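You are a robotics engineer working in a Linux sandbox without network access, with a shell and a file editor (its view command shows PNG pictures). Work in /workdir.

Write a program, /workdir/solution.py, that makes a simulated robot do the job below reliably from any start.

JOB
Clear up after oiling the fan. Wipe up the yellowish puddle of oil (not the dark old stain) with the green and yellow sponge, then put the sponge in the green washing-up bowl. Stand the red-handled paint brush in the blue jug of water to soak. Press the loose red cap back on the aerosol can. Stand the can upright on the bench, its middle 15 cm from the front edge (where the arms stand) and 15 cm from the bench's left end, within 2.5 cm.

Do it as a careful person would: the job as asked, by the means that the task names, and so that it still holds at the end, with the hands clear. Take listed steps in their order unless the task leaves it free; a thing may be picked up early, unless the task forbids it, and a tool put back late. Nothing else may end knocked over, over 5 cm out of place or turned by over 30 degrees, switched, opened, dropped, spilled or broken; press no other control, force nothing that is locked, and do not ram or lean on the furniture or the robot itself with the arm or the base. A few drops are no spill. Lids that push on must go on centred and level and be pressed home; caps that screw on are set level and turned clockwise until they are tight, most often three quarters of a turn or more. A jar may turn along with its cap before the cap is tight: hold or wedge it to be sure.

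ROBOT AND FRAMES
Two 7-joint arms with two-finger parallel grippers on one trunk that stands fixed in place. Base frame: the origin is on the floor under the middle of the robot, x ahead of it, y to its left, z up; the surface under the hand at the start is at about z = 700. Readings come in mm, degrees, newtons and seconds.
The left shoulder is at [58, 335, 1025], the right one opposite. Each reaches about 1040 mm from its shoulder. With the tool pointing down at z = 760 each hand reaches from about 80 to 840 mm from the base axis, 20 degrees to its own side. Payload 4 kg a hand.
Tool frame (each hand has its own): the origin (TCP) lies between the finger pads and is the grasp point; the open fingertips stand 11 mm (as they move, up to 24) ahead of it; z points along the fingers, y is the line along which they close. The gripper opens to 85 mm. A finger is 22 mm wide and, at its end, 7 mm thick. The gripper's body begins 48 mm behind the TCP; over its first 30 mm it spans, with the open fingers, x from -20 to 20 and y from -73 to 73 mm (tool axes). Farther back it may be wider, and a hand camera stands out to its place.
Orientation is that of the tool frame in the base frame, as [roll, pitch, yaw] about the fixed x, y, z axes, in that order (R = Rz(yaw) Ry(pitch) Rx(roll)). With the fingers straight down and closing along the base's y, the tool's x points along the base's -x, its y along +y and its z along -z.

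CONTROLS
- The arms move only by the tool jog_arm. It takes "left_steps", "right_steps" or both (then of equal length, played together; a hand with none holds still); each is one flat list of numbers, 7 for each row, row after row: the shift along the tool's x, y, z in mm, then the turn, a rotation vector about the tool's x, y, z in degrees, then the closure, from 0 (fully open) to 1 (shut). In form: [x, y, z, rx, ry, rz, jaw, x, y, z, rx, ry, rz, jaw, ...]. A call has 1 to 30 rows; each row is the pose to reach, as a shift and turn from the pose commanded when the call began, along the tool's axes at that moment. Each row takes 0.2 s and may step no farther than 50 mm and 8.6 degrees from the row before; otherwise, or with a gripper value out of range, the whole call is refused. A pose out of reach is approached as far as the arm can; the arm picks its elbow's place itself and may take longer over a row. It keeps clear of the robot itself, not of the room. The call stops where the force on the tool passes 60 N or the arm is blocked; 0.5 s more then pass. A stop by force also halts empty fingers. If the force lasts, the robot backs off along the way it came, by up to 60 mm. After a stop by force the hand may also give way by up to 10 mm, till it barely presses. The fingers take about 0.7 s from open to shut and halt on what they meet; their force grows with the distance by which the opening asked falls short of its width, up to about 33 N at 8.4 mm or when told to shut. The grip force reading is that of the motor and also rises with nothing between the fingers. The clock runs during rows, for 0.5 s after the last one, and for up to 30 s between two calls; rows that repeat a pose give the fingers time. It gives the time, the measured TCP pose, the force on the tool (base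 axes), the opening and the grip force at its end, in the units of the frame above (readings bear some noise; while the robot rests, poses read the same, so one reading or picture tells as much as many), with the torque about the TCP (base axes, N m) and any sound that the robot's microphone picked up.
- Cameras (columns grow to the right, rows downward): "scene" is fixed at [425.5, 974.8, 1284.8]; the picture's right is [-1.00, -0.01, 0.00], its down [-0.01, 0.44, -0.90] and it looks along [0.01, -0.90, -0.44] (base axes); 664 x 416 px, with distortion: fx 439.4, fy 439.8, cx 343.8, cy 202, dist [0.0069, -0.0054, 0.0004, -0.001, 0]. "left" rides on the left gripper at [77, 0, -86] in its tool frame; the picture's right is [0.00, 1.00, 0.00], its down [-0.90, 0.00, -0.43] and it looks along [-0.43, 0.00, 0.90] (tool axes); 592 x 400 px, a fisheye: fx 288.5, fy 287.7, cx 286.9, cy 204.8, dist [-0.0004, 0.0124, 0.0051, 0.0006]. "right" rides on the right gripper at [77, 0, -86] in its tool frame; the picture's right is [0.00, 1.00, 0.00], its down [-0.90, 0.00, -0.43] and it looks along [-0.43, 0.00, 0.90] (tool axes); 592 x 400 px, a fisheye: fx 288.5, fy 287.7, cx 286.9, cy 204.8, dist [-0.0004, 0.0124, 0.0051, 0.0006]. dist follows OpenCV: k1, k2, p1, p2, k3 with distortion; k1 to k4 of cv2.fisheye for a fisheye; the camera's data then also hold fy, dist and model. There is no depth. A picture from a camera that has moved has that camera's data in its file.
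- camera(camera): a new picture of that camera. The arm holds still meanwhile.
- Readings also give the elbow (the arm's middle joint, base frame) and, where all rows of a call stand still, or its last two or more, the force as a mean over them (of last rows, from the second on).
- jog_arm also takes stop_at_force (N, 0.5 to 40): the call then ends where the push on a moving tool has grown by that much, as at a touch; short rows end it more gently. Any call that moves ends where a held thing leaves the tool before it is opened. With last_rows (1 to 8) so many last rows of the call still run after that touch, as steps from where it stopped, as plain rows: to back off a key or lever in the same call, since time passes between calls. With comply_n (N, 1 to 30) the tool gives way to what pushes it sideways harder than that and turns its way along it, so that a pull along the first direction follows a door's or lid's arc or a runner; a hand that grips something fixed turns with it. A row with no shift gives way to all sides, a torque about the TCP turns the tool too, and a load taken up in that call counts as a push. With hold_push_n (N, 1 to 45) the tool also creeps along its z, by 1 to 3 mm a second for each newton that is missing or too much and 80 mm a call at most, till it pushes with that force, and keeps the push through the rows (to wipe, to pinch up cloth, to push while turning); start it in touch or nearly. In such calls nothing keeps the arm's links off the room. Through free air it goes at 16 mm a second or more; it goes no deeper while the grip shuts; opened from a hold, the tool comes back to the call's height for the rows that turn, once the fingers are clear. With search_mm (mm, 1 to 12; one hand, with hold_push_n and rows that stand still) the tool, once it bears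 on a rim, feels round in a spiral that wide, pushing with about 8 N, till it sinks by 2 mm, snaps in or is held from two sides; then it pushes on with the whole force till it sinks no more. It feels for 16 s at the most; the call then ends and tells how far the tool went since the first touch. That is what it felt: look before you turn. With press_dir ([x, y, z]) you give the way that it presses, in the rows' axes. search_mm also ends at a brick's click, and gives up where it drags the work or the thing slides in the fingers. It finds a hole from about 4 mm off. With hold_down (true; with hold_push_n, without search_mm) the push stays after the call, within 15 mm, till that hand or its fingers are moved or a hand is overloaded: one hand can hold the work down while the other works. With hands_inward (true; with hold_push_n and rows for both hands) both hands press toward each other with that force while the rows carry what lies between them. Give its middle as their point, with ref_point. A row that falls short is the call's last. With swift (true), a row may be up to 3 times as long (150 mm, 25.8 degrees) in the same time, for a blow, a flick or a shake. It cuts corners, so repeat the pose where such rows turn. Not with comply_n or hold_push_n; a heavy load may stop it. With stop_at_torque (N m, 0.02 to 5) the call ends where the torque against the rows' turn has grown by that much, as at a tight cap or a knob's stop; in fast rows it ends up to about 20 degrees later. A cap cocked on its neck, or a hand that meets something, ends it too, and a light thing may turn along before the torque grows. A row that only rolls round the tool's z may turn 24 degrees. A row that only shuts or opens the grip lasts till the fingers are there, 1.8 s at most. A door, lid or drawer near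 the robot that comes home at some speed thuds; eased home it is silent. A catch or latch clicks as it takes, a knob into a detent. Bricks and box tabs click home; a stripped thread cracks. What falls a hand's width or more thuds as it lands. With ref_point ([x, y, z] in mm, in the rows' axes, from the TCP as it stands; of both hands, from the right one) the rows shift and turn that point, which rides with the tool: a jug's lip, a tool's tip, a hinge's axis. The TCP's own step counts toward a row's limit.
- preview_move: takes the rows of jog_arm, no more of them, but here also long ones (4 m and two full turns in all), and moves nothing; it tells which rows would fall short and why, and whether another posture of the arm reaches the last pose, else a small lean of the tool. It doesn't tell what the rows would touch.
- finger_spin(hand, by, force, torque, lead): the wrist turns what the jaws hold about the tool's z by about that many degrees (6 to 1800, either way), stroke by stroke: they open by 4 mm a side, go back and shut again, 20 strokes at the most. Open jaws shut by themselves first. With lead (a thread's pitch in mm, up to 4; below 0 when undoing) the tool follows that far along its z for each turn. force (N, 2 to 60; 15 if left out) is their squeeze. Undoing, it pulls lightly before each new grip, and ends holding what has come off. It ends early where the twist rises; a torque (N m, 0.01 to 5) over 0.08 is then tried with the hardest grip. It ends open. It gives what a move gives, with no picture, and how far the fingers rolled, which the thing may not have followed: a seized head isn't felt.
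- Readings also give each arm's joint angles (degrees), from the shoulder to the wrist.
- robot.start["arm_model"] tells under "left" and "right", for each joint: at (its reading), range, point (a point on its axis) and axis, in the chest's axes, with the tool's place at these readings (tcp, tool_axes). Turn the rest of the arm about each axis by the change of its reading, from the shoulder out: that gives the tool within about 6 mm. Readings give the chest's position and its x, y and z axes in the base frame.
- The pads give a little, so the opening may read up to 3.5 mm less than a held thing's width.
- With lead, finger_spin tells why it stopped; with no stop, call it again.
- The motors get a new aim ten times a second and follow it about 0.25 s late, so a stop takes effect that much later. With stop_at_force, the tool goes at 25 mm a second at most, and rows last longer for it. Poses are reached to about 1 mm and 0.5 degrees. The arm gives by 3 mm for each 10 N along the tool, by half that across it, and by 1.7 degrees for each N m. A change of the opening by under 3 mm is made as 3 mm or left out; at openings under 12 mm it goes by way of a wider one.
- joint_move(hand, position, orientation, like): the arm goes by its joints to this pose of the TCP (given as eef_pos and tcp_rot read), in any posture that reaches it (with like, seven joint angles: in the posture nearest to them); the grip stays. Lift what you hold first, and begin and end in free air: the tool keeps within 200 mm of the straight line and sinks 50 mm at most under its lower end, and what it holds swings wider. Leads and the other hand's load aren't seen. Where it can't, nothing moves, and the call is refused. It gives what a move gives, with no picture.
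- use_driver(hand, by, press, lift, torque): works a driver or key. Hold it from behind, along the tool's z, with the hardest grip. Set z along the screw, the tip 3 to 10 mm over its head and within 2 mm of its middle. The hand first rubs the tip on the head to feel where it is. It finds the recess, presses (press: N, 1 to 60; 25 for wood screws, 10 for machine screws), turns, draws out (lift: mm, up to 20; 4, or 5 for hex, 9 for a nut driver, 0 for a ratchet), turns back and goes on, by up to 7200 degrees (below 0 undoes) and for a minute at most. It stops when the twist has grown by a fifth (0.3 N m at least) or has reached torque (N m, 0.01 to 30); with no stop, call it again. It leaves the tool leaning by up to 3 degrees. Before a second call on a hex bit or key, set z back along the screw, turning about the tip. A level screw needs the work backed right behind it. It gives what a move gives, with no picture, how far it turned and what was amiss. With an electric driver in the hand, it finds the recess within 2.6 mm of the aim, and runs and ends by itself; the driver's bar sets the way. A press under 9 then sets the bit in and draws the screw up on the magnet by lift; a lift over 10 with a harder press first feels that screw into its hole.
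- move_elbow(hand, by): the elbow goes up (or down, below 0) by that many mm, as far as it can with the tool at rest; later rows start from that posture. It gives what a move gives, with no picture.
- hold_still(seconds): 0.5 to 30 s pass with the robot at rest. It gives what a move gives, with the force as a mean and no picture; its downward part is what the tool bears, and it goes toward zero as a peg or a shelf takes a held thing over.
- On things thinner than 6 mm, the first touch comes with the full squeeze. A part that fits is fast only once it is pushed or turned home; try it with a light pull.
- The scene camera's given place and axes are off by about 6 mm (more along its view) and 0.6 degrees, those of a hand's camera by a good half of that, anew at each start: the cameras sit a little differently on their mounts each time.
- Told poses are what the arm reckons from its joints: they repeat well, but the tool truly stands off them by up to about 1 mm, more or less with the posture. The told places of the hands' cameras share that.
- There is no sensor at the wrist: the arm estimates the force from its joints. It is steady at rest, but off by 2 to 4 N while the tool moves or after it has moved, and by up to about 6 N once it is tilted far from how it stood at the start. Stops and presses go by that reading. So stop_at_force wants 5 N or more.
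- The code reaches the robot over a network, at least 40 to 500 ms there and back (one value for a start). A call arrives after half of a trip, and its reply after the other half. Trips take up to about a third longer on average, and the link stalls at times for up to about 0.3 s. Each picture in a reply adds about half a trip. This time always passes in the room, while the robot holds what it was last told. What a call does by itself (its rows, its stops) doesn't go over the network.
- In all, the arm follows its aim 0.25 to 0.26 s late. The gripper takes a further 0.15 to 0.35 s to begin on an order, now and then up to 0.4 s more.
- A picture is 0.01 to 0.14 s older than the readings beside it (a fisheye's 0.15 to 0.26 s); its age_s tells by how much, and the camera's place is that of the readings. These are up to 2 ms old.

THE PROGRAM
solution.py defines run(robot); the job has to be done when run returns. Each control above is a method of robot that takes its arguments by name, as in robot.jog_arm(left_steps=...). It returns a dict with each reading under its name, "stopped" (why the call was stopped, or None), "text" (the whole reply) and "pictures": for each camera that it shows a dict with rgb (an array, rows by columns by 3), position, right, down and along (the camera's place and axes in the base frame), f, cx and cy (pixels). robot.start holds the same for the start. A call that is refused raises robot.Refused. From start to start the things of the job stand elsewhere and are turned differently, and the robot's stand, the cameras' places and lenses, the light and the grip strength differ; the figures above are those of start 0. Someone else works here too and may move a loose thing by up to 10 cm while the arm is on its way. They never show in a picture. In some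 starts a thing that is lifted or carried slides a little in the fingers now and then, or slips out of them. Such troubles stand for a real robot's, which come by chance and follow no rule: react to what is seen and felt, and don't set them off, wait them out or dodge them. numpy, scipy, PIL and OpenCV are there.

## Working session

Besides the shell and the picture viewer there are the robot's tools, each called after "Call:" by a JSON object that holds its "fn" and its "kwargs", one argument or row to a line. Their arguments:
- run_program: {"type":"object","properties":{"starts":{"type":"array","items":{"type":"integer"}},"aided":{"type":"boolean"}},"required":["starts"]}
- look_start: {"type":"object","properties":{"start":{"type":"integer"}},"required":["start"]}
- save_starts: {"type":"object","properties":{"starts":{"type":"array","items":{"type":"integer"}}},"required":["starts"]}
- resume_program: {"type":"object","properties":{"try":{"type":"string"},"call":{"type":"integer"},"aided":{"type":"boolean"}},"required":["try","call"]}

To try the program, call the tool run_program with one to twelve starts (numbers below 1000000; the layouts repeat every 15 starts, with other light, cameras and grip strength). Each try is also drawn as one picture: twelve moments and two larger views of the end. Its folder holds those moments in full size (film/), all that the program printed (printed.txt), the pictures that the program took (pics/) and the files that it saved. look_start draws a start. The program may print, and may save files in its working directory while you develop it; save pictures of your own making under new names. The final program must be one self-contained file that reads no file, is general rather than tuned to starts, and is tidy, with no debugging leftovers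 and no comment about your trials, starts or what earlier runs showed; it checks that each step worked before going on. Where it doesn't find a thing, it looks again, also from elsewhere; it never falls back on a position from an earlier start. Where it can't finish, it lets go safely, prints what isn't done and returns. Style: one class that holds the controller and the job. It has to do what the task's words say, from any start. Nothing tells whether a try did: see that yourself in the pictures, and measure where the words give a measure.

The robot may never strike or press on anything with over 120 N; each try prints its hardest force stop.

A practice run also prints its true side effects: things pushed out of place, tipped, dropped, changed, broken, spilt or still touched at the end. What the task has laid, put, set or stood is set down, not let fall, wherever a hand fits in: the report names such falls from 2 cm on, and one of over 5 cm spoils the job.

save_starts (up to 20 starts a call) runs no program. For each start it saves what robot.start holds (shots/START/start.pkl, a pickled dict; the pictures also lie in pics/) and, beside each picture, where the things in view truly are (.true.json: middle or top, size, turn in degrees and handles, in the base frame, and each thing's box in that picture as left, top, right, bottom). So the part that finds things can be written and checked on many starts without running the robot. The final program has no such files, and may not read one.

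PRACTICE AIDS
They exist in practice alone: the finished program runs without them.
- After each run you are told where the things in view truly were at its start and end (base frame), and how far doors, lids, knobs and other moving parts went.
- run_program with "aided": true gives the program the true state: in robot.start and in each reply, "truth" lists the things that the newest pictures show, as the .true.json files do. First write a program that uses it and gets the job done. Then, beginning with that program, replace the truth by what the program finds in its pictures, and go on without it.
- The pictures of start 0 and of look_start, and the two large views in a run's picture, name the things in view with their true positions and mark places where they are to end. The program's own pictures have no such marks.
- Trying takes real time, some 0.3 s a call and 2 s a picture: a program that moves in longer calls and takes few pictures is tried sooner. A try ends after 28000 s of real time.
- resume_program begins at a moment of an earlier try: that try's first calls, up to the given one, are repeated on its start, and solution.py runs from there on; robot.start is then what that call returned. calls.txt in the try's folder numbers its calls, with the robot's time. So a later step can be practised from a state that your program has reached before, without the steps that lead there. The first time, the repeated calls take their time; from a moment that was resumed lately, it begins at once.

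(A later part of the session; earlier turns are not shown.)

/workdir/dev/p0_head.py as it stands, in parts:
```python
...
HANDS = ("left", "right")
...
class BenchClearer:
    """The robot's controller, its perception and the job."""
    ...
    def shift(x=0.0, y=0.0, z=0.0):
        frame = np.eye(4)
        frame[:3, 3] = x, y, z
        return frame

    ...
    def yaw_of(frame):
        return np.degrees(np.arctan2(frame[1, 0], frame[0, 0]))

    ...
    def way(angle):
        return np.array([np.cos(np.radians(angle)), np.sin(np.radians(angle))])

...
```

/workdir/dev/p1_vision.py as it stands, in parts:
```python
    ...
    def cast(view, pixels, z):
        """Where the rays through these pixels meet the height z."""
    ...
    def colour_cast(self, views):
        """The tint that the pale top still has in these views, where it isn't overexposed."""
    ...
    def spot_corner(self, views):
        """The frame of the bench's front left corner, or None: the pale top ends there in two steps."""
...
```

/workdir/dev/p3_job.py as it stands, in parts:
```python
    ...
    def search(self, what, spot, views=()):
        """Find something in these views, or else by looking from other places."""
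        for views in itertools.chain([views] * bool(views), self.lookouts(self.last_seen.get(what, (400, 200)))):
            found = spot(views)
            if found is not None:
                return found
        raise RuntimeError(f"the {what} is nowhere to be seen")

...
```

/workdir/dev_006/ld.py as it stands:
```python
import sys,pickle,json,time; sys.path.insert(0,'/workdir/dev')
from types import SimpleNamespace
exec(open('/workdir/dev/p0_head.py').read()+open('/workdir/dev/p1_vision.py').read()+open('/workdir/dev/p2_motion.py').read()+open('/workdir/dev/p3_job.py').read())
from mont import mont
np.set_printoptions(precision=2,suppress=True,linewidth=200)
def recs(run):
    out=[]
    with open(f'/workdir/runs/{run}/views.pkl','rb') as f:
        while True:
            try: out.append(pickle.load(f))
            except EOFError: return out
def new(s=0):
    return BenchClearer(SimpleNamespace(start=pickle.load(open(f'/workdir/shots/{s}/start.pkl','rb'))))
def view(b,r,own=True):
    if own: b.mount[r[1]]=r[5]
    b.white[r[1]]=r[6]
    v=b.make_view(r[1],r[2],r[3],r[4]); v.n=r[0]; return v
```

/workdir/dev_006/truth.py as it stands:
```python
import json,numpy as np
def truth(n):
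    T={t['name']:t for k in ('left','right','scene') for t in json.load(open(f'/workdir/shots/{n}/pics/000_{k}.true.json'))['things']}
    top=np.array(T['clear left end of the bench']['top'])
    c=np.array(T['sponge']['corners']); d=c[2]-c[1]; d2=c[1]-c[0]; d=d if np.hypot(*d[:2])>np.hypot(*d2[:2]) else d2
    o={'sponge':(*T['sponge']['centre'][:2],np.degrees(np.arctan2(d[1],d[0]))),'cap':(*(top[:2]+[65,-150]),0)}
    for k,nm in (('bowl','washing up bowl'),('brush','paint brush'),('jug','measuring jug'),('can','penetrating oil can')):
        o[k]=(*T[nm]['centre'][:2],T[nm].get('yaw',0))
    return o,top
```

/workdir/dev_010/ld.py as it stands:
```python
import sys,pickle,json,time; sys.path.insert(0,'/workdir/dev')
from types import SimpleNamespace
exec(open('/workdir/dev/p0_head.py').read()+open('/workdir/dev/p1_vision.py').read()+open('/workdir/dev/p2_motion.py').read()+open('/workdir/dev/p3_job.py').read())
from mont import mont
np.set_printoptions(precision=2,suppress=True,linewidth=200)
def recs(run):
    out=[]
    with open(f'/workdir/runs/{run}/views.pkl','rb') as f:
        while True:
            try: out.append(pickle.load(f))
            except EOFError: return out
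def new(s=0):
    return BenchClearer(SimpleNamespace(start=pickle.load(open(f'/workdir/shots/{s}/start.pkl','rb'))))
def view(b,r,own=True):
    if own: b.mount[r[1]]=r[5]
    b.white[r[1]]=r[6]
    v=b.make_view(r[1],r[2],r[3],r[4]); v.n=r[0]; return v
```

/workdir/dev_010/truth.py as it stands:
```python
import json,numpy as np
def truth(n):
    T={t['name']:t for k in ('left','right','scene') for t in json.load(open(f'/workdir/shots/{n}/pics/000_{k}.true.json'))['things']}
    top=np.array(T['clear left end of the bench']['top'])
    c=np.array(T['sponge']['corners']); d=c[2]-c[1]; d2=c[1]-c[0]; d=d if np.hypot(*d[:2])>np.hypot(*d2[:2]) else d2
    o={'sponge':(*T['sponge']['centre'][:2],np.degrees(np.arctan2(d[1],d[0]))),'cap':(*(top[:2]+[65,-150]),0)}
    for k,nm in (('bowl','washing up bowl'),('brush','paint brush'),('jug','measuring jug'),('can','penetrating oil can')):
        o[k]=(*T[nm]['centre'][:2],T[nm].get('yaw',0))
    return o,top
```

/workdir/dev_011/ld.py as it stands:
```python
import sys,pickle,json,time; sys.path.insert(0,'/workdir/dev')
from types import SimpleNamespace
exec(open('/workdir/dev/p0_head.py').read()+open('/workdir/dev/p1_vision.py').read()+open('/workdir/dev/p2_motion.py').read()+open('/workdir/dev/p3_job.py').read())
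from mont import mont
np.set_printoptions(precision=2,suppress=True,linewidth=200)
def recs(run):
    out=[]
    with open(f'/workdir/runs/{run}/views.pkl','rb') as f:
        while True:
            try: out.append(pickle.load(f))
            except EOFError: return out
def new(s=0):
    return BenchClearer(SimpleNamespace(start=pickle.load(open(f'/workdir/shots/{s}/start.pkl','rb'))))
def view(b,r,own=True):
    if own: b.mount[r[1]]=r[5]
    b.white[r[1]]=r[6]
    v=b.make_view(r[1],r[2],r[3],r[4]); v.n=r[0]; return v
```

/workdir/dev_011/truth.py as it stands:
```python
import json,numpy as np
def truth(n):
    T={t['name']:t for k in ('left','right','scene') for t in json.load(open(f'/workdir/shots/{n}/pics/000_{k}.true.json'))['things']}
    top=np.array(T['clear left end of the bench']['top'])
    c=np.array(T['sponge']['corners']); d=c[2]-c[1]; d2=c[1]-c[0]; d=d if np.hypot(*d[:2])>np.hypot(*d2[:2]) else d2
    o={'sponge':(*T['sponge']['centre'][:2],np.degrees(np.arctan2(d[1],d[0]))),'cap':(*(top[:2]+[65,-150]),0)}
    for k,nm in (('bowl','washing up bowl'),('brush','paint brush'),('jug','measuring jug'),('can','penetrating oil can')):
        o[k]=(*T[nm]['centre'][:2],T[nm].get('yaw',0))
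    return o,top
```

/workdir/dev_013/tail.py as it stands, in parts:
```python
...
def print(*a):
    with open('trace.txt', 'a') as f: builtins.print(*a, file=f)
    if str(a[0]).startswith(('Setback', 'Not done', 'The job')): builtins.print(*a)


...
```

View /tmp/m.png

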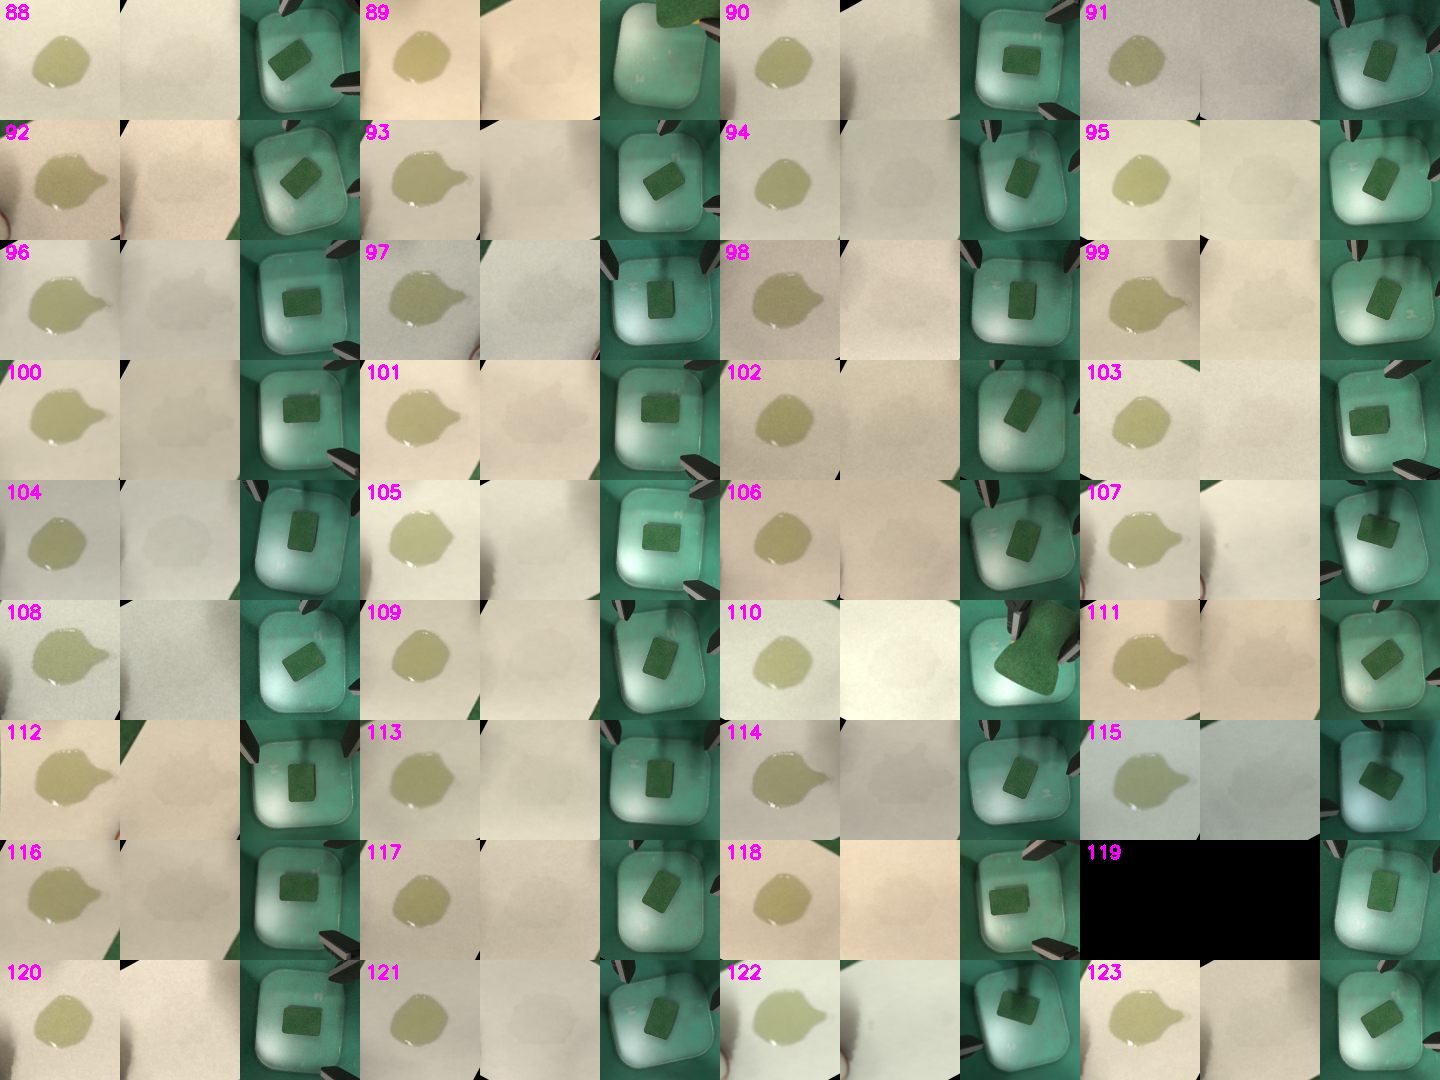

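```bash
cd /workdir; grep "relocate(sponge" runs/014_start110/trace.txt | tail -1; cat > /tmp/x.py <<'E'
import sys,glob,re,os; sys.path.insert(0,'/workdir/dev')
from ld import *
from truth import truth
C=[];J=[]
for d in sorted(glob.glob('/workdir/runs/009_*')+glob.glob('/workdir/runs/01[01345]_*')):
    run=os.path.basename(d); n=int(run.split('start')[1]); o,top=truth(n%15); b=new(n%15); R=recs(run); b.mount.update({r[1]:r[5] for r in R})
    T=open(d+'/trace.txt').read(); g=lambda pat:np.array([float(x) for x in re.search(pat+r'[^\n]*\) \((-?\d+),(-?\d+),',T).groups()]) if re.search(pat+r'[^\n]*\) \(',T) else np.full(2,np.nan)
    V=[view(b,r,False) for r in R[:8]]; cast={h:b.colour_cast([v for v in V if v.hand==h]) for h in HANDS}
    V=[view(b,(*r[:6],r[6]*cast[r[1]]),False) for r in R[:8]]
    c=b.spot_corner(V); goal=top[:2]+[-105,120]
    C.append((n,*(g('spot_corner')-top[:2]-[-255,270]),*(c[:2,3]-top[:2]-[-255,270]),b.yaw_of(c),np.linalg.norm((c@b.shift(150,-150))[:2,3]-goal)))
    jug=o['jug'][:2]; J.append((n,np.linalg.norm(g(r'= spot\(jug')-jug),np.linalg.norm(g(r'= inspect\(\w+,jug')-jug),np.linalg.norm(g(r'= spot\(bowl')-o['bowl'][:2]),np.linalg.norm(g(r'= inspect\(\w+,bowl')-o['bowl'][:2])))
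C=np.array(C); J=np.array(J); print(C[np.argsort(-np.hypot(C[:,3],C[:,4]))[:4]]); print('worst goal',C[:,6].max()); print(J[np.argsort(-J[:,1])[:6]]); print(np.nanpercentile(J[:,1:],[50,90,100],axis=0))
E
python3 /tmp/x.py
```

```text
  = relocate(sponge,v70) (857,80,700 158d) q0.90
[[51.    2.    2.    8.81 -7.38 -0.5  11.46]
 [68.    5.    2.    4.66  2.47 -1.    2.02]
 [91.    4.    0.    4.44  0.22 -0.5   3.3 ]
 [62.    0.   -4.    0.   -4.   -0.    4.  ]]
worst goal 11.464254782869048
[[115.    34.67  24.7    1.     2.  ]
 [ 55.    33.62  31.06   0.     1.  ]
 [100.    31.38  18.87   2.     2.24]
 [ 78.    22.56  14.56   1.     1.41]
 [ 48.    21.38  14.32   1.     1.41]
 [123.    20.62  13.     0.     0.  ]]
[[12.81 12.04  2.24  2.  ]
 [19.9  18.87  3.61  3.61]
 [34.67 31.06 27.46  5.39]]
```

```bash
cd /workdir; cat > /tmp/x.py <<'E'
import sys,glob,re,os; sys.path.insert(0,'/workdir/dev')
from ld import *
from truth import truth
J=[]
for d in sorted(glob.glob('/workdir/runs/009_*')+glob.glob('/workdir/runs/01[01345]_*')):
    n=int(d.split('start')[1]); o,top=truth(n%15); T=open(d+'/trace.txt').read()
    m=list(re.finditer(r'relocate\(jug,v(\d+)\) \((-?\d+),(-?\d+),700 (-?\d+)d\) q([\d.]+)\n  = inspect',T))
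    if m: m=m[-1]; axis=np.array(o['jug'][:2])-14.5*BenchClearer.way(o['jug'][2]); e=np.array([float(m[2]),float(m[3])])-axis; J.append((n,n%15,int(m[1]),np.hypot(*e),*e,(float(m[4])-o['jug'][2]+180)%360-180,float(m[5])))
J=np.array(J); print(J[np.argsort(-J[:,3])[:8]]); print(np.percentile(J[:,3],[50,90]))
E
python3 /tmp/x.py
```

```text
[[  55.     10.    112.     19.18  -18.44    5.25  115.      0.63]
 [  75.      0.    131.     13.92  -13.87    1.24   -1.      0.75]
 [  90.      0.    115.     13.06  -12.87    2.24   -1.      0.74]
 [  60.      0.    115.     12.3   -11.87    3.24   -1.      0.68]
 [ 120.      0.    115.     11.93  -11.87    1.24   -2.      0.7 ]
 [ 115.     10.    120.     10.21   -8.44   -5.75 -121.      0.75]
 [  99.      9.    136.      9.61    1.51   -9.49    2.      0.85]
 [ 105.      0.    115.      9.14   -8.87    2.24   -1.      0.73]]
[5.35 9.14]
```

```bash
cd /workdir; ls; ls dev; cat dev/build.sh; wc -l dev/p*.py dev/tail.py; cat dev/tail.py
```

```text
dev
dev_006
dev_010
dev_011
dev_013
pics
runs
shots
solution.py
start0
bij.py
build.sh
cant.py
cant2.py
cant3.py
canv.py
capt.py
capt2.py
capt3.py
clut.py
ed.py
findall.py
geo.py
lay.py
ld.py
lg.sh
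m1.png
m2.png
m3.png
margins.py
mkresume.py
mock0.py
mock1.py
mont.py
oil.py
oilall.py
oilv.py
old_p0.py
old_p1.py
old_p2.py
p0_head.py
p1_vision.py
p2_motion.py
p3_job.py
pud.py
pud2.py
pud3.py
pud4.py
pv.py
slips.py
t1.py
t2.py
t3.py
t4.py
t5.py
tab.py
tail.py
tail_resume.py
test_find.py
truth.py
verify.py
x1.py
x2.py
#!/bin/bash
cd /workdir; cat dev/p0_head.py dev/p1_vision.py dev/p2_motion.py dev/p3_job.py ${1:-dev/tail.py} > solution.py; python3 -c "import ast;ast.parse(open('/workdir/solution.py').read())"; wc -l solution.py
  200 dev/p0_head.py
  412 dev/p1_vision.py
  289 dev/p2_motion.py
  577 dev/p3_job.py
   14 dev/pud.py
   21 dev/pud2.py
   11 dev/pud3.py
   19 dev/pud4.py
   17 dev/pv.py
   86 dev/tail.py
 1646 total


import builtins


def print(*a):
    with open('trace.txt', 'a') as f: builtins.print(*a, file=f)
    if str(a[0]).startswith(('Setback', 'Not done', 'The job')): builtins.print(*a)


def _f(v):
    if isinstance(v, np.ndarray) and v.shape == (4, 4):
        return f"({v[0,3]:.0f},{v[1,3]:.0f},{v[2,3]:.0f} {BenchClearer.yaw_of(v):.0f}d)"
    if isinstance(v, np.ndarray):
        return str(v.round(1).tolist()) if v.size < 8 else f"[{len(v)} pts {v.mean(0).round().tolist() if len(v) else ''}]"
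    if isinstance(v, SimpleNamespace): return f"v{getattr(v, 'n', '')}"
    if v is FINE: return 'FINE'
    if v is ROUGH: return 'ROUGH'
    if callable(v): return 'fn'
    if isinstance(v, (list, tuple)): return '[' + ','.join(_f(x) for x in v[:3]) + ']'
    if isinstance(v, (float, np.floating)): return f"{v:.2f}"
    return str(v)


class Traced(BenchClearer):
    last_score = None

    def jog(self, hand, poses, **options):
        try:
            return super().jog(hand, poses, **options)
        finally:
            s = self.state
            extra = {k: v for k, v in s.items() if not k.startswith(('left_', 'right_', 'chest')) and 'joints allow' not in k and not k.startswith('stopped in') and k not in ('text', 'pictures', 'truth', 'clock', 'arm_model') and v is not None}
            if 'as much as was asked' in extra.get('stopped', ''): extra['stopped'] = 'TOUCH'
            print(f"#{self.robot.n} {s['clock']:.0f}s/{time.time() - T0:.0f} {hand[0]} {self.pose(hand).round(1).tolist()} F{s[hand + '_ft_force']} o{s[hand + '_opening']} g{s[hand + '_grasp_force']} q{[round(q) for q in s[hand + '_joint angles']]}".replace(', ', ' '), list(options.values()) or '', extra or '')

    def look(self, hand):
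        load = self.load[hand]
        view = super().look(hand)
        view.n = self.robot.n
        print(f"#{self.robot.n} look {hand}", ('SLID ' + _f((self.load[hand][1] @ np.linalg.inv(load[1]))[:3, 3]) + _f(Rotation.from_matrix((self.load[hand][1] @ np.linalg.inv(load[1]))[:3, :3]).as_rotvec(degrees=True))) if load is not self.load[hand] else '')
        with open('views.pkl', 'ab') as f:
            pickle.dump((self.robot.n, hand, view.picture, view.tool, view.opening, self.mount[hand], self.white[hand], dict(self.things), load), f)
        return view


def _trace(name, enter):
    inner = getattr(BenchClearer, name, None)
    if inner is None: return
    def call(self, *a, **k):
        head = f"{name}({','.join(_f(x) for x in a)})"
        if enter: print('>', head)
        self.last_score = None
        r = inner(self, *a, **k)
        if (r is not None and r is not False) or not enter and name != 'refresh' or self.last_score is not None and name != 'refresh':
            print('  =', head, _f(r), '' if self.last_score is None else 'q' + _f(self.last_score))
        return r
    setattr(Traced, name, call)


for _n in 'inspect wipe_oil stow_sponge soak_brush cap_can stand_can place_cap right_cap press_cap pick put_aside drag_nearer withdraw swing'.split(): _trace(_n, True)
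for _n in 'brush_in_jug spot_cap spot relocate refresh nozzle_from_above spot_corner spot_puddle oil_left'.split(): _trace(_n, False)


class Counting:
    def __init__(self, robot):
        self._r, self.n = robot, 0

    def __getattr__(self, k):
        v = getattr(self._r, k)
        if k in ('start', 'Refused'):
            return v
        def call(**a):
            self.n += 1
            r = v(**a)
            if k == 'preview_move' and 'fall short' in r['text']: print('   preview:', r['text'][:170])
            return r
        return call


import time, pickle
T0 = time.time()


def run(robot):
    Traced(Counting(robot)).run()
```

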